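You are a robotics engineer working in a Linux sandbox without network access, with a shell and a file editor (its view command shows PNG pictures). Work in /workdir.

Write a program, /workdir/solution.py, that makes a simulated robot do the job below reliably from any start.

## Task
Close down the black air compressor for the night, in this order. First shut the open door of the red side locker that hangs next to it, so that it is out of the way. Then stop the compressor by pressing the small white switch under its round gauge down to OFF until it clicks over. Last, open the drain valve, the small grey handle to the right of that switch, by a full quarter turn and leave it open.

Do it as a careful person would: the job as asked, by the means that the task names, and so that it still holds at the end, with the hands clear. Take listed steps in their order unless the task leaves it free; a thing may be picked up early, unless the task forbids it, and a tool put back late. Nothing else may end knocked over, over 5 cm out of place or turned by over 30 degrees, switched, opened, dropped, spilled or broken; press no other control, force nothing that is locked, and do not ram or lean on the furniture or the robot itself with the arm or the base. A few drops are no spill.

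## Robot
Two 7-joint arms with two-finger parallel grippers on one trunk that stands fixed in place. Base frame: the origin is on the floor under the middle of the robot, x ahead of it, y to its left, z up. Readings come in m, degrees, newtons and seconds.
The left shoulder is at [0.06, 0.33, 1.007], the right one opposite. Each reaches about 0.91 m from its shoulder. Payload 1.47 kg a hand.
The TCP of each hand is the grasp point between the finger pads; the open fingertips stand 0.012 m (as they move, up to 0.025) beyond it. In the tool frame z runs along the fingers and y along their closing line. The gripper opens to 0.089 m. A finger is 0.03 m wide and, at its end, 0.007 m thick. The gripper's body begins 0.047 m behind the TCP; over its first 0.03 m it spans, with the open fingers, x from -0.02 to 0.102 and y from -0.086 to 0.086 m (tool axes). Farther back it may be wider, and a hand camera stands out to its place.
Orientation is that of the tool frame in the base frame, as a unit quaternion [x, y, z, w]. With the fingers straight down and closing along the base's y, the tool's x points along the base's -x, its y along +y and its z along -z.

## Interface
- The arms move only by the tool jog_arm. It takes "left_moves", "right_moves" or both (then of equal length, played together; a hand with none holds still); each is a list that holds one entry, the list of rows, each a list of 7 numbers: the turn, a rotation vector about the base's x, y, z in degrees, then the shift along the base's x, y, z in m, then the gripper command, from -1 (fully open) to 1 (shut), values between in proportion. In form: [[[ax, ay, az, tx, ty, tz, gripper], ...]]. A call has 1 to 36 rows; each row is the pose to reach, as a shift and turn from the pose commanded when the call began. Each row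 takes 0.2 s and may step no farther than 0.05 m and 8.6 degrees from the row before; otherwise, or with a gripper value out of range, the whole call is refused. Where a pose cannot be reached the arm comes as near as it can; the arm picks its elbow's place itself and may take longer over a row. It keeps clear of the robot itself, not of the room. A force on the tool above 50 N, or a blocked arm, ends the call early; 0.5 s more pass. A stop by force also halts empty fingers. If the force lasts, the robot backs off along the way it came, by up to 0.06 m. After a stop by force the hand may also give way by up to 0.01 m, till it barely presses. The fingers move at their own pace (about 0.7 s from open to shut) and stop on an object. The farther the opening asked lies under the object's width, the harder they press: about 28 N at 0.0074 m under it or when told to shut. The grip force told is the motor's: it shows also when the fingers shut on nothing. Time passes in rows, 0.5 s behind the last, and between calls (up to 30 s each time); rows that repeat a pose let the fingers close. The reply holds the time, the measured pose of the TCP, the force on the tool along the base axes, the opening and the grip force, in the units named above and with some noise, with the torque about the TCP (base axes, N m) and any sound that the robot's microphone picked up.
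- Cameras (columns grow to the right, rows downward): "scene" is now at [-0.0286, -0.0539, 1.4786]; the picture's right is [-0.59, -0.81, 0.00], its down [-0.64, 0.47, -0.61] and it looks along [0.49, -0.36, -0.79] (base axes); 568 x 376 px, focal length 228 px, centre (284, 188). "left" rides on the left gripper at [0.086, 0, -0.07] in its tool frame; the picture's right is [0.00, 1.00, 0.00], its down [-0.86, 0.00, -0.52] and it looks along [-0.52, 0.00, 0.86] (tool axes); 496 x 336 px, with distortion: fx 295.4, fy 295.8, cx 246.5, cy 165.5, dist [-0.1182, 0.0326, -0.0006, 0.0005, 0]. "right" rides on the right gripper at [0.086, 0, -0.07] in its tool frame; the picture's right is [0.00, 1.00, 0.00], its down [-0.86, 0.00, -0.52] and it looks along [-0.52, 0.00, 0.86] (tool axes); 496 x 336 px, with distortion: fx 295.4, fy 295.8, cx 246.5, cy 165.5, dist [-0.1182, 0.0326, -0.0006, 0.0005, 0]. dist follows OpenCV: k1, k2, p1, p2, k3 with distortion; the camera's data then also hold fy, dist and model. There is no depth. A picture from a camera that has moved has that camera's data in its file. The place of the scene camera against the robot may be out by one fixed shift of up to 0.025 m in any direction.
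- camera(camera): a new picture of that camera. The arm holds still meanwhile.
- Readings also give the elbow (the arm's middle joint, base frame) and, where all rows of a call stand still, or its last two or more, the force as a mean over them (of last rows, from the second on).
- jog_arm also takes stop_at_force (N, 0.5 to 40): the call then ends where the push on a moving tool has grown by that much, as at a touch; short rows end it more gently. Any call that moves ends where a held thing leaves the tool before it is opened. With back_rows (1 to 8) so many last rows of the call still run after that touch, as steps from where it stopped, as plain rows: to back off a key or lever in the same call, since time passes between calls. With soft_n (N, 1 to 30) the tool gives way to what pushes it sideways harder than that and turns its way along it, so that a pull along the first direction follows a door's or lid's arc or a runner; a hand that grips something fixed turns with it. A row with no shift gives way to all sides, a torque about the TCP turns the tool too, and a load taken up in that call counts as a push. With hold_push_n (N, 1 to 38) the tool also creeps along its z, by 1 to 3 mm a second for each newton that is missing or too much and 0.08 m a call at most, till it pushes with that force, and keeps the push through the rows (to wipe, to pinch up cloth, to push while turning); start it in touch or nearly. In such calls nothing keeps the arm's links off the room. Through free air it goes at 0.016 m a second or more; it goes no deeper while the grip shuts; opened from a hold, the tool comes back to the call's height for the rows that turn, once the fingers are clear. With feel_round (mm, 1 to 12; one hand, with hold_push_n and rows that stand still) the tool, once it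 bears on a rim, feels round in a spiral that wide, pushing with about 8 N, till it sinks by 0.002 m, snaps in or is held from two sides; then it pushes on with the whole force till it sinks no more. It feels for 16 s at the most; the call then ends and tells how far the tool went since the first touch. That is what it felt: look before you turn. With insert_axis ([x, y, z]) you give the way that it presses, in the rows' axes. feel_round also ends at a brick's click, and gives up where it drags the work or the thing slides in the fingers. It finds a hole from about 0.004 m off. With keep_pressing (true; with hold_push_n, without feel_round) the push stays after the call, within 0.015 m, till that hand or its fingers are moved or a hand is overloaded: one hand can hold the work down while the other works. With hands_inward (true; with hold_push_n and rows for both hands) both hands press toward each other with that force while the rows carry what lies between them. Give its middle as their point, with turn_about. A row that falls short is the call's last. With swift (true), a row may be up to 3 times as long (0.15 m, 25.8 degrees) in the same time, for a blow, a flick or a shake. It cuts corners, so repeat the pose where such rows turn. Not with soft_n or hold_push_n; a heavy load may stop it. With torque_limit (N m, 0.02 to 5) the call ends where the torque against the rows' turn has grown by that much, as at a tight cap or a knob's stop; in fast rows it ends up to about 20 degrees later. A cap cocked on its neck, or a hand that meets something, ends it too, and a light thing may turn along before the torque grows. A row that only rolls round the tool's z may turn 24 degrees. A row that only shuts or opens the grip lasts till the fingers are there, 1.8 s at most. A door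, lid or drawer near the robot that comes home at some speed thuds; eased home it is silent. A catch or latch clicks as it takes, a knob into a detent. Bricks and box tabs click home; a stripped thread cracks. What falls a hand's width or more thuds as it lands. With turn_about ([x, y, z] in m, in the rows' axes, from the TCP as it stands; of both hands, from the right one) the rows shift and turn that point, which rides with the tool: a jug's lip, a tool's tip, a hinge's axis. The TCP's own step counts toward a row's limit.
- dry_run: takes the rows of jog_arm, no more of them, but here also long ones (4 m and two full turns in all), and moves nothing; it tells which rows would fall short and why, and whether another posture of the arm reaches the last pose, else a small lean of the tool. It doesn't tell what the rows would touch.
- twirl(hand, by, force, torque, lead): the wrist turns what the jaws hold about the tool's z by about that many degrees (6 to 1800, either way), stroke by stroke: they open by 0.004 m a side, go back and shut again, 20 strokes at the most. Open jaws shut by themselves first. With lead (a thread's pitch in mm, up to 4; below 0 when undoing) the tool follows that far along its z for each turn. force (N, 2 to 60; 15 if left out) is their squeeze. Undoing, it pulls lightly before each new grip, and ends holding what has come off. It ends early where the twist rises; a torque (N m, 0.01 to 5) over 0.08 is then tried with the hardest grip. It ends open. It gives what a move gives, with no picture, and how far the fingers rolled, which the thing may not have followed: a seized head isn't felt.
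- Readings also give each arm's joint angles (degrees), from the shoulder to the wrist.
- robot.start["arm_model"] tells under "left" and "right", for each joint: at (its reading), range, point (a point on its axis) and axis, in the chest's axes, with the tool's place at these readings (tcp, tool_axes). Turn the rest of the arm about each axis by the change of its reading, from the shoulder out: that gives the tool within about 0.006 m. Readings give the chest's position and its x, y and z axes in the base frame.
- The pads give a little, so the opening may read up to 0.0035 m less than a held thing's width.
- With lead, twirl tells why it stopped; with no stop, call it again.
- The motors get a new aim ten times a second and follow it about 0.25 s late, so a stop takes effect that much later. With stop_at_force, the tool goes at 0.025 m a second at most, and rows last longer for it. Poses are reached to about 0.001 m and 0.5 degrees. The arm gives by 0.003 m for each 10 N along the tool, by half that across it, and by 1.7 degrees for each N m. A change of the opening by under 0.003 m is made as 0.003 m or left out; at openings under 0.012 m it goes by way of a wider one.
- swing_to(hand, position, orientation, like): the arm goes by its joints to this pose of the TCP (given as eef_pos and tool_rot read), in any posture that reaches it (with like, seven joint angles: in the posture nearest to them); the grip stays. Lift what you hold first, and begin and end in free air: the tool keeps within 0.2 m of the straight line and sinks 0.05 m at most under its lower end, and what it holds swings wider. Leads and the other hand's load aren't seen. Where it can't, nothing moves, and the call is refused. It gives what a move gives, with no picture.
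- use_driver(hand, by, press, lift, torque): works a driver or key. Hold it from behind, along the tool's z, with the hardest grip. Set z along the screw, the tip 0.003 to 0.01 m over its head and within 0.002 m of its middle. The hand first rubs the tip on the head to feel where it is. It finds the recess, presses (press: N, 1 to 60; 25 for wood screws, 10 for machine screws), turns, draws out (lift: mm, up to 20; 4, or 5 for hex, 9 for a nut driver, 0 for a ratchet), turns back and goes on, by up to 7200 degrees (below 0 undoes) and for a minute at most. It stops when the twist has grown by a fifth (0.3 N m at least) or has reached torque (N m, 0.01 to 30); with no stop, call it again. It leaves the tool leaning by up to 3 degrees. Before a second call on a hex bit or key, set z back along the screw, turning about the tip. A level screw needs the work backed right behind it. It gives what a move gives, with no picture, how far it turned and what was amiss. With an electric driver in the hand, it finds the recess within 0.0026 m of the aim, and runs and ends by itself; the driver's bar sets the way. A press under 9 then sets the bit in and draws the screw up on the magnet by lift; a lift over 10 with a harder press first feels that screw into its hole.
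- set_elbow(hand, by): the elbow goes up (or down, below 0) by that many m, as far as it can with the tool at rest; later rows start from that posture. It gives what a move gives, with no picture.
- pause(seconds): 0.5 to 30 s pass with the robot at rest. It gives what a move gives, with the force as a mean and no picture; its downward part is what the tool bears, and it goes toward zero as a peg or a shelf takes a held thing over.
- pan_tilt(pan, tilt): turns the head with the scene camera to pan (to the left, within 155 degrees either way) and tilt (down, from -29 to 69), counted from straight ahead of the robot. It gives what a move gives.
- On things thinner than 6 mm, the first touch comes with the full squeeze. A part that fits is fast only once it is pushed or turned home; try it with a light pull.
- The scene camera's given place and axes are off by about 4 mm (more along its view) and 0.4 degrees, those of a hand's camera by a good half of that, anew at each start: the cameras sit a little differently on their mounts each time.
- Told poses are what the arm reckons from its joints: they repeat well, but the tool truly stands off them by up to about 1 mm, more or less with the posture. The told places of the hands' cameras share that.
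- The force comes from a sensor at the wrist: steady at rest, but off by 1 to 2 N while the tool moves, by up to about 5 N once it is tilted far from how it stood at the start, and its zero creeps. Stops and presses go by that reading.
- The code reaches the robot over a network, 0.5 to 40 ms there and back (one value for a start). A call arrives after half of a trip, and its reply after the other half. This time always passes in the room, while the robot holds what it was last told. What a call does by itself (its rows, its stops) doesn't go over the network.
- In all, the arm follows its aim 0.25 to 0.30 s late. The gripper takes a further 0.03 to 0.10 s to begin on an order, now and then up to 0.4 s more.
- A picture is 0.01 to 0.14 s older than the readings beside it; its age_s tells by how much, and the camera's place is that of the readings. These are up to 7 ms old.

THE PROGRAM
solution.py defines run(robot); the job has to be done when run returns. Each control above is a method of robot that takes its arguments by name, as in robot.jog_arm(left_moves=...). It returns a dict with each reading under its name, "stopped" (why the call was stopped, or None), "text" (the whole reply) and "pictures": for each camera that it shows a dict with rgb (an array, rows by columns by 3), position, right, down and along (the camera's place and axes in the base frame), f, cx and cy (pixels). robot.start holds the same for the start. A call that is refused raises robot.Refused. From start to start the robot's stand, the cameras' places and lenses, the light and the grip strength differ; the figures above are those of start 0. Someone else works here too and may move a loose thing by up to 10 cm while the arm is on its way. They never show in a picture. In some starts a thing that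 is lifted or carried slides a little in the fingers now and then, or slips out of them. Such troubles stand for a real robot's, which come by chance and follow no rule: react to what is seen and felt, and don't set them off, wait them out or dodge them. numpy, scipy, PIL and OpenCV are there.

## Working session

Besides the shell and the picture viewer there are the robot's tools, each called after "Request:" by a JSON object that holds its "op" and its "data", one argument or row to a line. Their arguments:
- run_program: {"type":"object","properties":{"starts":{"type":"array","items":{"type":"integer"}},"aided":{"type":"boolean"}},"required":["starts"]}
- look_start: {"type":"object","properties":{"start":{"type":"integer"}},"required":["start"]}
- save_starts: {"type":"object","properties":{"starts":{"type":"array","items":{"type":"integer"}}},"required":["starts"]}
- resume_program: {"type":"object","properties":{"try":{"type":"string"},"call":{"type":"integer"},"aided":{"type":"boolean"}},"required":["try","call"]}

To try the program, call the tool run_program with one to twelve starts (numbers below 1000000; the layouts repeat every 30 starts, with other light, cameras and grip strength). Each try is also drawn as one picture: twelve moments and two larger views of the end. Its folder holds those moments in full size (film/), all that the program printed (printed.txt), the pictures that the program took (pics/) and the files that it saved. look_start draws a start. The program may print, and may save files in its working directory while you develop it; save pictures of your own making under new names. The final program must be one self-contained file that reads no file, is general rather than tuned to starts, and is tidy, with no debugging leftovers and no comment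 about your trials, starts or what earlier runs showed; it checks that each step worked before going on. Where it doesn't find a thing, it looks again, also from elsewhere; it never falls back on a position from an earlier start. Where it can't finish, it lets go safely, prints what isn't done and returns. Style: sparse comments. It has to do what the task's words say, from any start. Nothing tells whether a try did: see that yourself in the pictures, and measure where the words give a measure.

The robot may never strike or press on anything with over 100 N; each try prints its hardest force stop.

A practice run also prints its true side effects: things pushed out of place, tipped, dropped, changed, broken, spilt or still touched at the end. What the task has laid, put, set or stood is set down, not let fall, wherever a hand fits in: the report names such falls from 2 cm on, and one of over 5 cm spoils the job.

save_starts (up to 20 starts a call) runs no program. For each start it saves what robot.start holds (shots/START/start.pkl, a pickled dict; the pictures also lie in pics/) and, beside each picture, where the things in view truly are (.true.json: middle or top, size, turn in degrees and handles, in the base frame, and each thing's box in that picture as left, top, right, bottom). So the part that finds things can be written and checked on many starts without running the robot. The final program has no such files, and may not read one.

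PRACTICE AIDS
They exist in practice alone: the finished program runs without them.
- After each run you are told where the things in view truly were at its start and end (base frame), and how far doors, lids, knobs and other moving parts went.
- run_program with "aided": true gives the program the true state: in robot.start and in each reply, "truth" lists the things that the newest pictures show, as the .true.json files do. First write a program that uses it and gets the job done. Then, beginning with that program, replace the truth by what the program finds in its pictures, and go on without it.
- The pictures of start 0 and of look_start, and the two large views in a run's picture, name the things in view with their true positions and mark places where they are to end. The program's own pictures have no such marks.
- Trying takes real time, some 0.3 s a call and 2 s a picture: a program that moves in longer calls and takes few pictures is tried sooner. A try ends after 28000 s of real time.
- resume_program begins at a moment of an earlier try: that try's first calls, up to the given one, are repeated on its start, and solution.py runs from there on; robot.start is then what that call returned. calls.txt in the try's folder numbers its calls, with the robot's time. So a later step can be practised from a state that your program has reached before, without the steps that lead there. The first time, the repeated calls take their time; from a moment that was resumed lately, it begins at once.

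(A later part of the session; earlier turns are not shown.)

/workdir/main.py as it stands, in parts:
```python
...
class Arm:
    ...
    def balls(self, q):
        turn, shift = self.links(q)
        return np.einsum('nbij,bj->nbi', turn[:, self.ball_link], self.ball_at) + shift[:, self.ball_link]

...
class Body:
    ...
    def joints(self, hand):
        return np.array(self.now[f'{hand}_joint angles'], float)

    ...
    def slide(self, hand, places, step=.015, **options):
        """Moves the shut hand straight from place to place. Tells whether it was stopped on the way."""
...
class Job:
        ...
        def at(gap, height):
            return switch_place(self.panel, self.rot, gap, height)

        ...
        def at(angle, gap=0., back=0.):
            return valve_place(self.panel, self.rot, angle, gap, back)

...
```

```bash
cd /workdir; ls; wc -l main.py; cat main.py
```

```text
arm.py
bot.py
dev.py
inject.py
lib.py
m225.png
main.py
main_v13.py
mk.py
mont.py
o1.txt
o2.txt
ov.py
pics
plan.py
runs
see.py
shots
solution.py
start0
t1.py
t10.py
t11.py
t12.py
t13.py
t14.py
t15.py
t16.py
t2.py
t20.py
t21.py
t22.py
t23.py
t24.py
t25.py
t26.py
t3.py
t4.py
t5.py
t6.py
t7.py
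t8.py
t9.py
tab.py
x1.py
x2.py
x2_solution.py
727 main.py
"""Closes down the air compressor: locker door shut, switch OFF, drain valve open."""
import cv2
import numpy as np
from scipy.ndimage import map_coordinates
from scipy.sparse.csgraph import dijkstra
from scipy.spatial.distance import cdist
from scipy.spatial.transform import Rotation

HANDS = ('left', 'right')
UP = np.array([0., 0., 1.])
PARKED = np.array([-70., -20, 0, 80, 0, 80, 0])
MOST_BACKWARD_LEAN = 75
# Points that fill the shut fingers, pads and backing, in the tool frame.
FINGERS = np.hstack([np.mgrid[-.015:.015:9j, -.007:.007:5j, -.016:.024:41j].reshape(3, -1),
                     np.mgrid[-.0085:.0085:5j, -.0125:.0125:5j, -.02:.016:37j].reshape(3, -1)]).T

# Balls that cover an upright arm: link, forward, outward and up from the shoulder, radius.
LINK_BALLS = np.array([
    [1, 0, 0, 0, .065], [1, 0, -.04, 0, .06],
    [2, 0, -.085, 0, .06], [2, 0, -.085, .07, .055], [2, 0, -.05, .14, .06], [2, 0, 0, .14, .06], [2, 0, 0, .2, .055],
    [3, .02, 0, .25, .055], [3, .052, -.005, .293, .06], [3, .052, .04, .293, .055],
    [4, .052, .085, .293, .055], [4, .015, .085, .35, .05], [4, -.025, .06, .41, .055], [4, -.025, 0, .41, .058],
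    [4, -.025, 0, .47, .05],
    [5, -.025, .01, .52, .048], [5, -.025, .045, .575, .042], [5, -.025, .06, .636, .048],
    [6, -.025, -.015, .636, .055], [6, -.1, 0, .615, .052], [6, -.1, 0, .665, .05], [6, -.1, 0, .71, .046]])
# Balls that cover the shut hand, in the tool frame. The last two are the fingers.
HAND_BALLS = np.array([
    [0, 0, -.14, .046], [0, .018, -.105, .043], [0, -.018, -.105, .043], [0, .03, -.075, .033], [0, -.03, -.075, .033],
    [0, .018, -.045, .024], [0, -.018, -.045, .024], [.055, 0, -.11, .022], [.086, 0, -.07, .028],
    [0, 0, -.015, .019], [0, 0, .008, .017]])
PLATE = ((-.14, -.46, .66), (.17, .46, .745))
TRUNK = [PLATE, ((-.14, -.04, 0), (-.04, .04, 1.45)), ((-.15, -.09, 1.38), (.02, .09, 1.6)),
         ((-.15, -.15, 0), (.15, .15, .7)), ((0, .27, .74), (.12, .39, .95)), ((0, -.39, .74), (.12, -.27, .95))]

# The shape of the locker and its tool chest, from the floor under the door's hinge: corners, and whether it is red.
CABINET_TOP = 1.075
CABINET = [((.02, -.002, .33), (.46, .313, CABINET_TOP), True), ((.01, .313, .085), (.46, 1.09, 1.064), True),
           ((.012, .313, 1.064), (.46, 1.09, CABINET_TOP), False)]
DOOR = ((-.002, -.004, .34), (.015, .304, 1.066))
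DOOR_HANDLE = ((-.045, .11, .755), (0, .29, .775))

# The shape of the compressor's panel, from the switch's pivot.
SWITCH_HEIGHT = .645
GAUGE, VALVE = np.array([-.01, -.015, .145]), np.array([0, -.08, .015])
TOGGLE = ((-.034, -.008, -.006), (0, .008, .006))
LEVER = ((-.034, -.0065, -.044), (-.024, .0065, .008))
RING = np.array([(0, np.cos(a), np.sin(a)) for a in np.arange(16) * np.pi / 8])
LIGHT_MARKS = np.vstack([GAUGE + .0335 * RING, np.linspace((0, .015, .062), (0, -.07, .062), 8),
                         np.linspace((0, .018, .05), (0, -.108, .05), 8), [(0, .009, .035), (0, -.009, .035)],
                         [(-.01, 0, 0), (-.02, 0, 0), VALVE + (-.03, 0, 0), VALVE + (-.03, 0, -.012)]])
DARK_MARKS = np.vstack([GAUGE + .046 * RING, np.linspace((0, .015, .085), (0, -.11, .085), 8),
                        np.linspace((0, -.035, .035), (0, -.11, .035), 6), [(0, -.09, .064), (0, -.105, .064)],
                        np.linspace((0, -.038, .02), (0, -.038, -.05), 6)])

rng = np.random.default_rng(0)


class Failed(Exception):
    pass


# Geometry

class Frame:
    """An upright frame. Those of the furniture have x pointing into it and y to the left."""

    def __init__(self, origin, yaw):
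        self.origin, self.yaw = np.array(origin, float), yaw
        self.rot = Rotation.from_euler('z', yaw, degrees=True).as_matrix()

    def out(self, points):
        return np.asarray(points) @ self.rot.T + self.origin

    def into(self, points):
        return (np.asarray(points) - self.origin) @ self.rot

    def turned(self, angle):
        return Frame(self.origin, self.yaw + angle)

    def shifted(self, offset):
        return Frame(self.out(offset), self.yaw)


BASE = Frame([0, 0, 0], 0)


def pointing(yaw, pitch, slant=0):
    """Tool axes for fingers that point along yaw and down by pitch, then slant to the left, the camera under them."""
    return Rotation.from_euler('xyz', [-slant, 90 + pitch, yaw], degrees=True).as_matrix()


def keep_out(locker, door, panel=None):
    """Boxes for the arms to stay out of: the furniture, and all that lies well away from the work."""
    boxes = [(locker, (0, -.015, .3), (.5, .33, 1.08)), (locker, (-.045, .31, 0), (.5, 3, 1.08)),
             (locker.turned(door), *DOOR), (locker.turned(door), *DOOR_HANDLE),
             (locker, (.45, -3, 0), (3, 3, 3)), (locker, (-3, -3, 0), (3, -1.1, 3)),
             (locker, (-3, -3, 0), (-.64, -.47, 1))]
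    if panel is None:
        return boxes + [(locker, (-.1, -1, 0), (.5, -.06, 1.05))]
    return boxes + [(panel, (0, -.42, -.2), (.5, .065, .395)), (panel, (-.043, -.46, -.7), (.5, .115, -.065))]


def box_gaps(balls, radius, boxes):
    gap = np.ones(balls.shape[:2])
    for frame, low, high in boxes:
        local = frame.into(balls)
        over = np.maximum(low - local, local - high)
        gap = np.minimum(gap, np.linalg.norm(np.maximum(over, 0), axis=2) + np.minimum(over.max(2), 0) - radius)
    return gap.min(1)


def ball_gaps(a, a_radius, b, b_radius):
    return (np.linalg.norm(a[:, :, None] - b[:, None], axis=3) - a_radius[:, None] - b_radius).min((1, 2))


def entry(origin, way, low, high):
    """How far rays go till they meet a box. Origin and way are given axis by axis."""
    near, far = 0, np.inf
    for o, w, a, b in zip(origin, way, low, high):
        with np.errstate(all='ignore'):
            a, b = (a - o) / w, (b - o) / w
        near, far = np.maximum(near, np.minimum(a, b)), np.minimum(far, np.maximum(a, b))
    return np.where(near < far, near, np.inf)


# Seeing

class View:
    """A picture with its rays, and the part of it that the robot itself doesn't hide."""

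    def __init__(self, camera, picture, balls, radius):
        self.on_hand = camera in HANDS
        self.rgb = np.asarray(picture['rgb'], np.float32)
        self.origin = np.array(picture['position'], float)
        self.axes = np.array([picture['right'], picture['down'], picture['along']], float)
        self.focal = np.array([picture['f'], picture.get('fy', picture['f'])])
        self.centre = np.array([picture['cx'], picture['cy']])
        self.dist = np.array(picture.get('dist', np.zeros(5)), float)
        pixels = np.indices(self.rgb.shape[:2], float)[::-1].reshape(2, -1).T
        lens = np.vstack([np.c_[np.diag(self.focal), self.centre], UP])
        way = np.c_[cv2.undistortPoints(pixels[:, None], lens, self.dist)[:, 0], np.ones(len(pixels))] @ self.axes
        self.way = (way / np.linalg.norm(way, axis=1, keepdims=True)).reshape(self.rgb.shape)
        self.free = np.isinf(entry(self.origin, self.way.transpose(2, 0, 1), *PLATE))
        for ball, size in zip(balls - self.origin, radius):
            if ball @ ball > (size + .005) ** 2:
                self.free &= self.way @ ball < np.sqrt(ball @ ball - size ** 2)

    def sample(self, image, points):
        """The image's values where the points show, and whether they do."""
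        local = (points - self.origin) @ self.axes.T
        flat = local[..., :2] / np.maximum(local[..., 2:], .001)
        square = (flat ** 2).sum(-1, keepdims=True)
        at = (flat * (1 + self.dist[0] * square + self.dist[1] * square ** 2) * self.focal + self.centre).T[::-1]
        return map_coordinates(image, at, order=1).T, map_coordinates(self.free, at, order=0).T

    def contrast(self, place, blur):
        """How much lighter than their ground small things near place are."""
        scale = self.focal[0] / np.linalg.norm(place - self.origin)
        shade = np.log(cv2.GaussianBlur(self.rgb.mean(2), (0, 0), max(.5, blur * scale)) + 5)
        return cv2.morphologyEx(shade, cv2.MORPH_TOPHAT, np.ones((int(.018 * scale) * 2 + 1,) * 2))

    def red_samples(self):
        """Rays, densest along the borders of red, how red each is and how much area it stands for."""
        r, g, b = cv2.GaussianBlur(self.rgb, (0, 0), .8).transpose(2, 0, 1)
        hue, strength = (g - b) / np.maximum(r - b, 1), (r - np.minimum(g, b)) / (r + 12)
        red = np.clip((.33 - hue) / .12, 0, 1) * np.clip((strength - .3) / .12, 0, 1)
        chance = np.where(np.abs(cv2.blur(cv2.medianBlur(red, 5), (13, 13)) - .5) < .35, .12, .008)
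        taken = self.free & (rng.random(red.shape) < chance)
        return self.way[taken], red[taken], .008 / chance[taken]


def evolve(score, guess, spread, rounds, brood=60):
    """Climbs score, a function of many guesses at once, by random steps that learn from the best ones."""
    guess, scatter = np.array(guess, float), np.eye(len(guess))
    for _ in range(rounds):
        steps = rng.multivariate_normal(np.zeros(len(guess)), scatter, brood)
        best = steps[np.argsort(-score(guess + steps * spread))[:brood // 6]]
        guess, scatter = guess + best.mean(0) * spread, .55 * scatter + .45 * best.T @ best / len(best)
    return guess, score(guess[None])[0]


def shows_red(guess, origin, way):
    """Which rays meet red, for each guess of the locker's x, y, yaw and the door's angle."""
    guess, way = guess.astype(np.float32), way.astype(np.float32).T
    offset = (origin - np.c_[guess[:, :2], np.zeros(len(guess))]).astype(np.float32).T[..., None]

    def local(angle):
        c, s = np.cos(np.radians(angle))[:, None], np.sin(np.radians(angle))[:, None]
        return [(c * v[0] + s * v[1], c * v[1] - s * v[0], v[2]) for v in (offset, way)]

    rays = local(guess[:, 2])
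    depth = {True: entry(*local(guess[:, 2] + guess[:, 3]), *DOOR), False: np.inf}
    for low, high, red in CABINET:
        depth[red] = np.minimum(depth[red], entry(*rays, low, high))
    return depth[True] < depth[False]


def fit_locker(views, known=None):
    """Fits the locker's shape to the red in the views. Gives its frame, the door's angle and the overlap."""
    samples = [view.red_samples() for view in views]

    def overlap(guess, rough=True):
        both = either = 0
        for view, (way, red, area) in zip(views, samples):
            origin = view.origin + (0 if view.on_hand or rough else guess[:, 4:])
            way, red, weight = (way[::4], red[::4], area[::4]) if rough else (way, red, np.ones(len(red)))
            shown = shows_red(guess, origin, way)
            both, either = both + shown @ (red * weight), either + shown @ ((1 - red) * weight) + red @ weight
        return both / (either + 1)

    def fine(guess):
        """The last three figures of a guess are the shift of the scene camera."""
        strain = ((guess[:, 4:] / .02) ** 2).sum(1)
        if known:
            strain += (((guess[:, :3] - seeds[0, :3]) / [.004, .004, .5]) ** 2).sum(1)
        return overlap(guess, rough=False) - .002 * strain

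    if known:
        seeds = np.array([[*known.origin[:2], known.yaw, angle] for angle in range(0, 101, 2)])
        guess = seeds[overlap(seeds).argmax()]
    else:
        seeds = rng.uniform([.35, -.7, -100, 0], [1.1, .5, 100, 100], (3000, 4))
        seeds[:, :2] = Rotation.from_euler('z', seeds[:, 2:3], degrees=True).apply(seeds[:, :3] * [1, 1, 0])[:, :2]
        climbs = [evolve(overlap, seed, [.06, .06, 8, 15], 12) for seed in seeds[np.argsort(-overlap(seeds))[:8]]]
        guess = max(climbs, key=lambda climb: climb[1])[0]
    guess, _ = evolve(fine, [*guess, 0, 0, 0], [.012, .012, 1.5, 3, .008, .008, .008], 36)
    return Frame([*guess[:2], 0], guess[2]), guess[3], overlap(guess[None])[0]


def spot_panel(view, locker):
    """Searches right of the locker for the gauge and its label. Gives the panel's frame and the likeness."""
    marks = np.vstack([LIGHT_MARKS, DARK_MARKS]) @ locker.rot.T
    light = np.arange(len(marks)) < len(LIGHT_MARKS)
    contrast = view.contrast(locker.out([0, -.25, SWITCH_HEIGHT]), .002)

    def likeness(guess):
        value, seen = view.sample(contrast, locker.out(guess)[:, None] + marks)
        count = seen.sum(1, keepdims=True) + 1e-6
        a, b = ((v - (v * seen).sum(1, keepdims=True) / count) * seen for v in (value, light))
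        match = (a * b).sum(1) / np.sqrt(((a * a).sum(1) + .5) * ((b * b).sum(1) + .1))
        return match * seen.mean(1) ** .3 - .01 * ((guess[:, 2] - SWITCH_HEIGHT) / .003) ** 2

    grid = np.mgrid[-.1:.12:.003, -.6:-.03:.003].reshape(2, -1).T
    grid = np.c_[grid, np.full(len(grid), SWITCH_HEIGHT)]
    place, match = evolve(likeness, grid[likeness(grid).argmax()], [.004, .004, .002], 10)
    return locker.shifted(place), match


def shows_controls(guess, origin, way):
    """Which rays meet the switch and which the valve, for each guess of their place and their two angles."""
    shown = []
    for axis, pivot, box, angle in (('y', 0, TOGGLE, -guess[:, 3:4]), ('x', VALVE, LEVER, guess[:, 4:5])):
        back = Rotation.from_euler(axis, angle, degrees=True)
        start = back.apply(origin - pivot - guess[:, :3]).T[..., None]
        shown.append(np.isfinite(entry(start, (back.as_matrix() @ way.T).transpose(1, 0, 2), *box)))
    return shown


def fit_controls(views, panel):
    """Gives the panel's frame, the angles of switch and valve, and how much of the fainter of the two shows."""
    samples = []
    for view in views:
        origin, way = panel.into(view.origin), view.way[::2, ::2] @ panel.rot
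        near = np.isfinite(entry(origin, way.transpose(2, 0, 1), (-.035, -.14, -.045), (-.015, .025, .04)))
        near &= view.free[::2, ::2]
        contrast = view.contrast(panel.origin, 0)
        level = np.percentile(np.r_[contrast[::2, ::2][near], .5], 96)
        bright = cv2.GaussianBlur(np.clip((contrast / (level + .01) - .35) * 4, -1, 1), (0, 0), 2.5)
        samples.append((origin, way[near], bright[::2, ::2][near]))

    def cover(guess):
        return sum(np.logical_or(*shows_controls(guess, origin, way)) @ bright for origin, way, bright in samples)

    seeds = np.mgrid[-.01:.01:3j, -.012:.012:5j, 0:1, -25:25:2j, 0:90:7j].reshape(5, -1).T
    guess, _ = evolve(cover, seeds[cover(seeds).argmax()], [.005, .003, .003, 6, 5], 30)
    shown = np.hstack([np.vstack(shows_controls(guess[None], origin, way)) for origin, way, _ in samples])
    lit = shown & (np.hstack([bright for _, _, bright in samples]) > 0)
    return panel.shifted(guess[:3]), guess[3], guess[4], (lit.sum(1) / (shown.sum(1) + 5)).min()


# Moving

class Arm:
    """An arm's kinematics, for many postures at once."""

    def __init__(self, hand, start):
< truncated lines 336-470 >
...es[at], nodes[onward[at]], step) for step in (12, 2)):
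                at = onward[at]
                path.append(nodes[at])
            if at == 1:
                return path
            cost[at, onward[at]] = cost[onward[at], at] = 0
        return []

    def hop(self, hand, goal):
        """A short swing. Tells whether it ended in the posture meant."""
        arm = self.arms[hand]
        pos, rot = arm.pose(goal)
        try:
            reply = self.call('swing_to', hand=hand, position=pos[0].tolist(), like=goal.tolist(),
                              orientation=Rotation.from_matrix(rot[0]).as_quat().tolist())
        except self.robot.Refused as e:
            print('DBG refused', hand, goal.round(), e)
            return False
        if reply['stopped']:
            raise Failed(f'the {hand} arm was stopped on its way: {reply["stopped"]}')
        off = np.linalg.norm(arm.balls(goal) - arm.balls(self.joints(hand)), axis=2).max()
        if off > .015: print('DBG hop', hand, goal.round(), self.joints(hand).round(), off.round(3))
        return off < .03

    def travel(self, hand, goal, boxes):
        """Goes in short hops, since on a long swing the arm may pick another posture."""
        for _ in range(5):
            path = self.route(hand, goal, boxes)
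            print('DBG travel', hand, self.joints(hand).round(), [q.round().tolist() for q in path], self.now['time'])
            hops = [q for a, b in zip([self.joints(hand), *path], path)
                    for q in np.linspace(a, b, int(np.abs(b - a).max() / 15) + 2)[1:]]
            if hops and all(self.hop(hand, q) for q in hops):
                return
        raise Failed(f'no clear way was found for the {hand} arm')

    def park(self, hand, boxes):
        if np.abs(self.joints(hand) - PARKED).max() > 15:
            self.travel(hand, PARKED, boxes)

    def raise_hands(self, height):
        """Takes the hands straight up and shuts them only there, since an edge may lie between the open fingers."""
        moves = {}
        for hand in HANDS:
            rise = np.linspace(0, max(height - self.pose(hand)[0][2], 0), 11)[1:].tolist()
            rows = [[0, 0, 0, 0, 0, z, -1] for z in rise + rise[-1:]]
            moves[f'{hand}_moves'] = [rows + [[0, 0, 0, 0, 0, rise[-1], 1]]]
        if self.call('jog_arm', **moves)['stopped']:
            raise Failed(f'the hands could not be raised: {self.now["stopped"]}')

    def slide(self, hand, places, step=.015, **options):
        """Moves the shut hand straight from place to place. Tells whether it was stopped on the way."""
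        path = [self.pose(hand)[0]]
        for place in places:
            path += list(np.linspace(path[-1], place, int(np.linalg.norm(place - path[-1]) / step) + 2)[1:])
        for k in range(1, len(path), 36):
            rows = [[0, 0, 0, *(place - path[k - 1]).tolist(), 1] for place in path[k:k + 36]]
            if self.call('jog_arm', **{f'{hand}_moves': [rows]}, **options)['stopped']:
                return True
        return False

    def move(self, hand, places, **options):
        if self.slide(hand, places, **options):
            raise Failed(f'the {hand} hand met something: {self.now["stopped"]}')
        if np.linalg.norm(self.pose(hand)[0] - places[-1]) > .015:
            raise Failed(f'the {hand} hand fell short of its goal')


# The job

def door_place(locker, rot, angle, height, gap=0.):
    """Where the TCP is when the fingers are that gap off the door's outer face, above its handle."""
    door = locker.turned(angle)
    return door.out([-gap - (FINGERS @ rot.T @ door.rot)[:, 0].max(), .24, height])


def looking_place(panel, rot, back, left=0., up=0.):
    """Where the TCP is when the hand's camera has both controls in sight, clear of the fingers."""
    return panel.out([-.02, -.045 + left, up]) - rot @ [.006, 0, back]


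def switch_place(panel, rot, gap, height):
    """Where the TCP is when the fingertips' lower edge is that far off the panel and above the switch's pivot."""
    return panel.out([-gap, 0, height]) - rot @ [.015, 0, .024]


def valve_place(panel, rot, angle, gap=0., back=0.):
    """Where the TCP is when the fingers are that gap behind the lever, which is open by angle."""
    fingers = FINGERS @ rot.T @ panel.rot
    depth = -.014 - fingers[:, 0].max()
    section = fingers[np.abs(fingers[:, 0] + depth + .029) < .0052, 1:]
    corner = section[(section @ [-1, 2]).argmax()]
    s, c = np.sin(np.radians(angle)), np.cos(np.radians(angle))
    along, push = np.array([-s, -c]), np.array([-c, s])
    across = (.033 - corner @ along) * along - (LEVER[1][1] + gap + (section @ push).max()) * push
    return panel.out(VALVE + [depth - back, *across])


class Job:
    def __init__(self, robot):
        self.body = Body(robot)
        self.views = [self.body.view(camera, picture) for camera, picture in robot.start['pictures'].items()]
        self.hand = self.rot = None
        self.locker = self.panel = None
        self.door = self.switch = self.valve = None

    def boxes(self):
        return keep_out(self.locker, self.door, self.panel)

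    def take_stance(self, options):
        """Brings the best suited arm to the start of its way. Options are tool axes and a way, the better first."""
        stances = [(*self.body.posture(hand, rot, way), 4 * rank, hand, rot)
                   for rank, (rot, way) in enumerate(options) for hand in HANDS]
        merit, q, _, hand, rot = max(stances, key=lambda s: s[0] - s[2] + 15 * (s[3] == self.hand))
        print('DBG stance', hand, q.round(), [round(s[0] - s[2]) if np.isfinite(s[0]) else None for s in stances])
        if np.isinf(merit):
            raise Failed('neither arm has room to get there')
        self.hand = None
        self.body.park(other(hand), self.boxes())
        self.body.travel(hand, q, self.boxes())
        self.hand, self.rot = hand, rot

    def look_down(self, left):
        """Looks down the front of the furniture, that far left of the door's hinge."""
        place = self.locker.out([-.22, left, CABINET_TOP + .065])
        self.take_stance([(pointing(self.locker.yaw + yaw, 90), [(place, self.boxes())]) for yaw in (0, 25, -25)])
        self.views.append(self.body.view(self.hand))
        return self.views[-1]

    def withdraw(self):
        if self.hand:
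            self.body.slide(self.hand, [self.body.pose(self.hand)[0] - .06 * self.locker.rot[:, 0]])

    def see_locker(self):
        """Measures the locker's place and its door's angle in the newest views. Tells whether it was made out."""
        locker, door, overlap = fit_locker(self.views[-6:])
        print('DBG locker', locker.origin.round(4), round(locker.yaw, 2), round(door, 1), round(overlap, 3))
        if overlap > .75:
            self.locker, self.door = locker, door
        return overlap > .75

    def find_locker(self):
        """Finds the locker, then measures it anew from above, where no arm hides the door."""
        self.body.raise_hands(CABINET_TOP + .09)
        pan, tilt = self.body.now['head pan, tilt']
        turns = [0, 35, -35]
        while not self.see_locker():
            if not turns:
                raise Failed('the locker was not found')
            self.body.call('pan_tilt', pan=float(np.clip(pan + turns.pop(0), -150, 150)), tilt=tilt)
            self.views += [self.body.view(camera) for camera in ('scene', *HANDS)]
        for left in (.08, -.05):
            self.look_down(left)
            if self.see_locker():
                return
        raise Failed('the door could not be made out')

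    def push_door(self):
        """Eases the door home along its arc. Tells whether it was felt to arrive."""
        options = []
        for height, pitch in ((.96, 20), (1.02, 35), (1.035, 50)):
            rot = pointing(self.locker.yaw + self.door / 2, pitch)
            way = [(door_place(self.locker, rot, share * self.door, height, gap),
                    keep_out(self.locker, share * self.door))
                   for share, gap in ((1, .05), (1, 0), (.5, 0), (0, 0), (0, .1))]
            way.insert(-1, (door_place(self.locker, rot, -3, height), []))
            options.append((rot, way))
        self.take_stance(options)
        height, inward = self.body.pose(self.hand)[0][2], self.locker.rot[:, 0]
        angles = np.linspace(self.door + 3, -5, 16)
        arc = [door_place(self.locker, self.rot, angle, height) for angle in angles]
        stopped = self.body.slide(self.hand, arc, stop_at_force=6)
        here = self.body.pose(self.hand)[0]
        print('DBG door push', stopped, np.interp(here @ inward, arc @ inward, angles), self.body.now.get('heard'))
        self.door = max(np.interp(here @ inward, arc @ inward, angles), 0)
        self.body.move(self.hand, [here - .1 * inward])
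        return stopped and self.door < 4

    def shut_door(self):
        self.find_locker()
        for _ in range(3):
            home = self.push_door()
            for left in (.08, -.05):
                _, angle, overlap = fit_locker([self.look_down(left)], self.locker)
                print('DBG door', angle, overlap)
                if overlap > .7:
                    self.door = max(angle, 0)
                    break
            if home and self.door < 4:
                self.door = 0
                return
        raise Failed('the door does not stay shut')

    def face_panel(self):
        """The fingers never slant to the left, which would bring the hand down on the valve."""
        options = []
        for slant in (0, -20, -40, -30, -50):
            rot = pointing(self.locker.yaw, 25, slant)
            places = [looking_place(self.panel, rot, .17), looking_place(self.panel, rot, .125, .035),
                      looking_place(self.panel, rot, .125, -.035), switch_place(self.panel, rot, .02, .03),
                      switch_place(self.panel, rot, .02, -.004), valve_place(self.panel, rot, 0, .008),
                      valve_place(self.panel, rot, 90, -.005)]
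            options.append((rot, [(place, self.boxes()) for place in places]))
        self.take_stance(options)

    def find_controls(self):
        for left in (None, -.2, -.35, -.1):
            views = [view for view in self.views if view.on_hand] if left is None else [self.look_down(left)]
            spots = [spot_panel(view, self.locker) for view in views]
            print('DBG spots', [(self.locker.into(s[0].origin).round(3).tolist(), round(float(s[1]), 2)) for s in spots])
            panel, match = max(spots, key=lambda spot: spot[1])
            if match > .55:
                self.panel = panel
                self.face_panel()
                if self.see_controls():
                    return
                self.withdraw()
        raise Failed('the gauge and its switch were not found')

    def see_controls(self):
        """Measures place and angles of the switch and the valve from two sides. Tells whether they were made out."""
        for back, up in ((.125, 0), (.15, .015), (.135, -.01)):
            views = []
            for left in (.035, -.035):
                self.body.move(self.hand, [looking_place(self.panel, self.rot, back, left, up)])
                views.append(self.body.view(self.hand))
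            panel, switch, valve, shown = fit_controls(views, self.panel)
            print('DBG controls', panel.origin.round(4), round(switch, 1), round(valve, 1), round(shown, 2))
            if shown > .5:
                self.panel, self.switch, self.valve = panel, switch, valve
                return True
        return False

    def check_controls(self):
        if not self.see_controls():
            raise Failed('the switch and the valve could not be made out')

    def press_switch(self, lowest, force):
        def at(gap, height):
            return switch_place(self.panel, self.rot, gap, height)

        gap = .02
        self.body.move(self.hand, [at(.055, .03)])
        if self.body.slide(self.hand, [at(gap, .03)], step=.003, stop_at_force=5):
            gap += (at(gap, .03) - self.body.pose(self.hand)[0]) @ self.panel.rot[:, 0] + .005
            self.body.move(self.hand, [at(gap, .03)])
        stopped = self.body.slide(self.hand, [at(gap, lowest)], step=.0015, stop_at_force=force)
        print('DBG switch', gap, stopped, self.body.now.get('heard'), self.body.now[self.hand + '_force'])
        self.body.move(self.hand, [at(gap, .025), at(.06, .03)])

    def switch_off(self):
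        self.find_controls()
        for lowest, force in ((-.003, 8), (-.006, 12), (-.009, 16)):
            if self.switch > -10:
                self.press_switch(lowest, force)
                self.check_controls()
        if self.switch > -10:
            raise Failed('the switch does not click over')

    def turn_valve(self, beyond):
        """Pushes the lever round, and at last straight up against its stop."""
        def at(angle, gap=0., back=0.):
            return valve_place(self.panel, self.rot, angle, gap, back)

        def force():
            return np.array(self.body.now[f'{self.hand}_force'])

        start = float(np.clip(self.valve, 0, 80))
        self.body.move(self.hand, [at(start, .009, .04)])
        self.body.move(self.hand, [at(start, .009)], step=.004, stop_at_force=6)
        unloaded = force()
        arc = [at(angle) for angle in np.linspace(start, 80, int((80 - start) / 4) + 1)]
        if not self.body.slide(self.hand, arc, step=.003, stop_at_force=22):
            print('DBG arc', force() - unloaded)
            more = max(20 - np.linalg.norm(force() - unloaded), 8)
            self.body.slide(self.hand, [at(86), at(86) + beyond * UP], step=.001, stop_at_force=float(more))
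        here = self.body.pose(self.hand)[0]
        print('DBG end', (self.panel.into(here) - self.panel.into(at(90))).round(4), force(), bool(self.body.now['stopped']))
        away = here + self.panel.rot @ [0, .003, -.007]
        self.body.move(self.hand, [away, away - .04 * self.panel.rot[:, 0]])

    def open_valve(self):
        for beyond in (.013, .016, .019):
            self.turn_valve(beyond)
            self.check_controls()
            if self.valve > 87:
                break
        else:
            raise Failed(f'the valve opens by only {self.valve:.0f} degrees')
        if self.switch > -10:
            raise Failed('the switch is no longer at OFF')


def run(robot):
    job = Job(robot)
    steps = [('shut the locker door', job.shut_door), ('switch the compressor off', job.switch_off),
             ('open the drain valve', job.open_valve)]
    try:
        while steps:
            steps[0][1]()
            steps.pop(0)
        print('The door is shut, the switch is OFF and the drain valve is open.')
    except (Failed, robot.Refused) as trouble:
        print(f'Not done: {", ".join(name for name, _ in steps)} ({trouble}).')
    try:
        job.withdraw()
    except robot.Refused as trouble:
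        print(f'The hand could not draw back ({trouble}).')
```

```bash
cd /workdir; sed -n 268,420p main.py
```

```text
        bright = cv2.GaussianBlur(np.clip((contrast / (level + .01) - .35) * 4, -1, 1), (0, 0), 2.5)
        samples.append((origin, way[near], bright[::2, ::2][near]))

    def cover(guess):
        return sum(np.logical_or(*shows_controls(guess, origin, way)) @ bright for origin, way, bright in samples)

    seeds = np.mgrid[-.01:.01:3j, -.012:.012:5j, 0:1, -25:25:2j, 0:90:7j].reshape(5, -1).T
    guess, _ = evolve(cover, seeds[cover(seeds).argmax()], [.005, .003, .003, 6, 5], 30)
    shown = np.hstack([np.vstack(shows_controls(guess[None], origin, way)) for origin, way, _ in samples])
    lit = shown & (np.hstack([bright for _, _, bright in samples]) > 0)
    return panel.shifted(guess[:3]), guess[3], guess[4], (lit.sum(1) / (shown.sum(1) + 5)).min()


# Moving

class Arm:
    """An arm's kinematics, for many postures at once."""

    def __init__(self, hand, start):
        model = start['arm_model'][hand]
        chest, origin = np.array(start['chest axes']).T, np.array(start['chest position'])
        self.low, self.high = np.array(model['range'], float).T
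        self.low[1] = max(self.low[1], -MOST_BACKWARD_LEAN)
        self.at = np.array(model['at'])
        self.axis = np.array(model['axis']) @ chest.T
        self.axis /= np.linalg.norm(self.axis, axis=1, keepdims=True)
        self.point = np.array(model['point']) @ chest.T + origin
        self.tcp = chest @ model['tcp'] + origin
        self.tool = Rotation.from_matrix(chest @ np.array(model['tool_axes']).T).as_matrix()
        turn, shift = self.links(np.zeros((1, 7)))
        link = LINK_BALLS[:, 0].astype(int) - 1
        upright = self.point[0] + LINK_BALLS[:, 1:4] * [1, 1 if hand == 'left' else -1, 1]
        self.ball_at = np.vstack([np.einsum('bji,bj->bi', turn[0, link], upright - shift[0, link]),
                                  self.tcp + HAND_BALLS[:, :3] @ self.tool.T])
        self.ball_link = np.r_[link, [6] * len(HAND_BALLS)]
        self.radius = np.r_[LINK_BALLS[:, 4], HAND_BALLS[:, 3]]

    def links(self, q):
        angle = np.radians(np.atleast_2d(q) - self.at)
        turn, shift = np.empty((len(angle), 7, 3, 3)), np.empty((len(angle), 7, 3))
        rot, pos = np.eye(3), np.zeros(3)
        for j in range(7):
            step = Rotation.from_rotvec(angle[:, j, None] * self.axis[j]).as_matrix()
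            pos = pos + (rot @ (self.point[j] - step @ self.point[j])[..., None])[..., 0]
            rot = rot @ step
            turn[:, j], shift[:, j] = rot, pos
        return turn, shift

    def pose(self, q):
        turn, shift = self.links(q)
        return turn[:, 6] @ self.tcp + shift[:, 6], turn[:, 6] @ self.tool

    def balls(self, q):
        turn, shift = self.links(q)
        return np.einsum('nbij,bj->nbi', turn[:, self.ball_link], self.ball_at) + shift[:, self.ball_link]

    def solve(self, q, pos, rot, steps):
        """Postures near q that put the tool at pos and rot, and which of them get there."""
        for _ in range(steps):
            turn, shift = self.links(q)
            tcp = turn[:, 6] @ self.tcp + shift[:, 6]
            twist = Rotation.from_matrix(rot @ (turn[:, 6] @ self.tool).transpose(0, 2, 1)).as_rotvec()
            miss = np.c_[pos - tcp, .3 * twist]
            axis = np.einsum('njab,jb->nja', turn, self.axis)
            point = np.einsum('njab,jb->nja', turn, self.point) + shift
            jac = np.concatenate([np.cross(axis, tcp[:, None] - point), .3 * axis], 2)
            gram = jac.transpose(0, 2, 1) @ jac + 2e-4 * np.eye(6)
            move = np.degrees(jac @ np.linalg.solve(gram, miss[..., None]))[..., 0]
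            move *= 25 / np.maximum(25, np.abs(move).max(1, keepdims=True))
            q = np.clip(q + move, self.low + 2, self.high - 2)
        return q, np.linalg.norm(miss, axis=1) < .001


def other(hand):
    return HANDS[hand == 'left']


class Body:
    def __init__(self, robot):
        self.robot, self.now = robot, robot.start
        self.arms = {hand: Arm(hand, robot.start) for hand in HANDS}

    def call(self, control, **args):
        self.now = getattr(self.robot, control)(**args)
        return self.now

    def joints(self, hand):
        return np.array(self.now[f'{hand}_joint angles'], float)

    def pose(self, hand):
        return np.array(self.now[f'{hand}_eef_pos']), Rotation.from_quat(self.now[f'{hand}_tool_rot']).as_matrix()

    def view(self, camera, picture=None):
        picture = picture or self.robot.camera(camera=camera)['pictures'][camera]
        balls, radius = [], []
        for hand, arm in self.arms.items():
            pos, rot = self.pose(hand)
            half = self.now[f'{hand}_gripper_width'] / 2
            fingers = [(0, side * (half + y), z) for side in (-1, 1) for y, z in ((0, .006), (.008, -.02), (.018, -.04))]
            balls += [*arm.balls(self.joints(hand))[0, :-2], *(pos + fingers @ rot.T)]
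            radius += [*arm.radius[:-2], *[.02] * len(fingers)]
        return View(camera, picture, np.array(balls), radius)

    def clearance(self, hand, q, boxes, other_q, touching=False):
        """The least gap to the boxes and the rest of the robot. Fingers meant to touch are left out."""
        arm, idle = self.arms[hand], self.arms[other(hand)]
        balls, link = arm.balls(q), arm.ball_link

        def part(which):
            return balls[:, which], arm.radius[which]

        own = np.min([box_gaps(*part(link >= 2), [(BASE, *box) for box in TRUNK]),
                      ball_gaps(*part(link >= 4), *part(link <= 1)), ball_gaps(*part(link == 6), *part(link == 3)),
                      ball_gaps(balls, arm.radius, idle.balls(other_q), idle.radius)], axis=0)
        return np.minimum(box_gaps(*part(np.s_[:-2 if touching else None]), boxes), own + .01)

    def posture(self, hand, rot, way):
        """The roomiest posture from which the tool can pass along way, a list of places and their boxes."""
        arm = self.arms[hand]
        q = rng.uniform([-140, -50, -90, 30, -150, -60, -170], [90, 80, 140, 150, 150, 120, 170], (80, 7))
        q, reached = arm.solve(q, way[0][0], rot, 40)
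        first, gap, slack = q, .04, 35
        for place, boxes in way:
            q, there = arm.solve(q, place, rot, 7)
            reached &= there
            gap = np.minimum(gap, self.clearance(hand, q, boxes, PARKED, touching=True))
            slack = np.minimum(slack, np.minimum(q - arm.low, arm.high - q).min(1))
        merit = 1000 * gap + slack - .03 * np.abs(first - self.joints(hand)).sum(1)
        merit[~reached | (gap < .008) | (slack < 5)] = -np.inf
        return merit.max(), first[merit.argmax()]

    def route(self, hand, goal, boxes):
        """Postures on a clear way to goal: the shortest way through a random roadmap, checked edge by edge."""
        arm, start, other_q = self.arms[hand], self.joints(hand), self.joints(other(hand))
        ends = np.array([start, goal])
        end_gaps = self.clearance(hand, ends, boxes, other_q)

        def clear(a, b, step):
            q = np.linspace(a, b, int(np.abs(b - a).max() / step) + 2)
            need = np.minimum((end_gaps + .0005 * cdist(q, ends, 'chebyshev')).min(1) - .008, .04)
            return (self.clearance(hand, q, boxes, other_q) > need).all()

        if clear(start, goal, 2):
            return [goal]
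        via = start + rng.random((600, 1)) * (goal - start) + rng.normal(size=(600, 7)) * rng.uniform(8, 50, (600, 1))
        via = np.clip(via, arm.low + 8, arm.high - 8)
        nodes = np.vstack([ends, via[self.clearance(hand, via, boxes, other_q) > .04][:250]])
        cost = cdist(nodes, nodes) ** 1.3 + 60
        for _ in range(400):
            onward = dijkstra(cost, indices=1, return_predecessors=True)[1]
            if onward[0] < 0:
                break
            at, path = 0, []
```

```bash
cd /workdir; cat > strip.py <<'EOF'
import re
s = open('main.py').read()
s = s.replace("""        except self.robot.Refused as e:
            print('DBG refused', hand, goal.round(), e)
""", """        except self.robot.Refused:
""")
s = s.replace("""        off = np.linalg.norm(arm.balls(goal) - arm.balls(self.joints(hand)), axis=2).max()
        if off > .015: print('DBG hop', hand, goal.round(), self.joints(hand).round(), off.round(3))
        return off < .03
""", """        return np.linalg.norm(arm.balls(goal) - arm.balls(self.joints(hand)), axis=2).max() < .03
""")
s = s.replace("""        stopped = self.body.slide(self.hand, [at(gap, lowest)], step=.0015, stop_at_force=force)
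""", """        self.body.slide(self.hand, [at(gap, lowest)], step=.0015, stop_at_force=force)
""")
s = s.replace("""            fingers = [(0, side * (half + y), z) for side in (-1, 1) for y, z in ((0, .006), (.008, -.02), (.018, -.04))]
""", """            fingers = [(0, side * (half + y), z)
                       for side in (-1, 1) for y, z in ((0, .006), (.008, -.02), (.018, -.04))]
""")
s = ''.join(l for l in s.splitlines(True) if not re.match(r"\s*print\('DBG", l))
open('solution.py', 'w').write(s)
EOF
python strip.py; grep -n DBG solution.py; awk 'length>120{print FILENAME": "FNR": "length}' solution.py; python -m pyflakes solution.py 2>&1 | head; python -c "import solution; print('ok')"; diff main.py solution.py | head -80; wc -l solution.py
```

```text
python3.13: No module named pyflakes
ok
366c366,367
<             fingers = [(0, side * (half + y), z) for side in (-1, 1) for y, z in ((0, .006), (.008, -.02), (.018, -.04))]
---
>             fingers = [(0, side * (half + y), z)
>                        for side in (-1, 1) for y, z in ((0, .006), (.008, -.02), (.018, -.04))]
436,437c437
<         except self.robot.Refused as e:
<             print('DBG refused', hand, goal.round(), e)
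---
>         except self.robot.Refused:
441,443c441
<         off = np.linalg.norm(arm.balls(goal) - arm.balls(self.joints(hand)), axis=2).max()
<         if off > .015: print('DBG hop', hand, goal.round(), self.joints(hand).round(), off.round(3))
<         return off < .03
---
>         return np.linalg.norm(arm.balls(goal) - arm.balls(self.joints(hand)), axis=2).max() < .03
449d446
<             print('DBG travel', hand, self.joints(hand).round(), [q.round().tolist() for q in path], self.now['time'])
534d530
<         print('DBG stance', hand, q.round(), [round(s[0] - s[2]) if np.isfinite(s[0]) else None for s in stances])
556d551
<         print('DBG locker', locker.origin.round(4), round(locker.yaw, 2), round(door, 1), round(overlap, 3))
593d587
<         print('DBG door push', stopped, np.interp(here @ inward, arc @ inward, angles), self.body.now.get('heard'))
604d597
<                 print('DBG door', angle, overlap)
629d621
<             print('DBG spots', [(self.locker.into(s[0].origin).round(3).tolist(), round(float(s[1]), 2)) for s in spots])
647d638
<             print('DBG controls', panel.origin.round(4), round(switch, 1), round(valve, 1), round(shown, 2))
666,667c657
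<         stopped = self.body.slide(self.hand, [at(gap, lowest)], step=.0015, stop_at_force=force)
<         print('DBG switch', gap, stopped, self.body.now.get('heard'), self.body.now[self.hand + '_force'])
---
>         self.body.slide(self.hand, [at(gap, lowest)], step=.0015, stop_at_force=force)
693d682
<             print('DBG arc', force() - unloaded)
697d685
<         print('DBG end', (self.panel.into(here) - self.panel.into(at(90))).round(4), force(), bool(self.body.now['stopped']))
715 solution.py
```

```bash
cd /workdir; python - <<'EOF'
import ast, collections
src=open('solution.py').read()
t=ast.parse(src)
names=collections.Counter()
for n in ast.walk(t):
    if isinstance(n,ast.Name) and isinstance(n.ctx,ast.Load): names[n.id]+=1
    if isinstance(n,ast.Attribute) and isinstance(n.ctx,ast.Load): names[n.attr]+=1
for n in ast.walk(t):
    if isinstance(n,(ast.FunctionDef,ast.ClassDef)) and not names[n.name] and not n.name.startswith('__'): print('unused def',n.name)
    if isinstance(n,ast.Name) and isinstance(n.ctx,ast.Store) and not names[n.id] and n.id!='_': print('unused',n.id,n.lineno)
    if isinstance(n,ast.Attribute) and isinstance(n.ctx,ast.Store) and not names[n.attr]: print('unused attr',n.attr,n.lineno)
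    if isinstance(n,ast.FunctionDef):
        loads={m.id for m in ast.walk(n) if isinstance(m,ast.Name) and isinstance(m.ctx,ast.Load)}
        for m in ast.walk(n):
            if isinstance(m,ast.Name) and isinstance(m.ctx,ast.Store) and m.id not in loads and m.id!='_': print('unused local',n.name,m.id)
        for a in n.args.args:
            if a.arg not in loads and a.arg!='self': print('unused arg',n.name,a.arg)
print('checked')
EOF
md5sum solution.py
```

```text
unused def run
checked
68e2e31e0bfe731d2e3d2e1aba1f2f1a  solution.py
```

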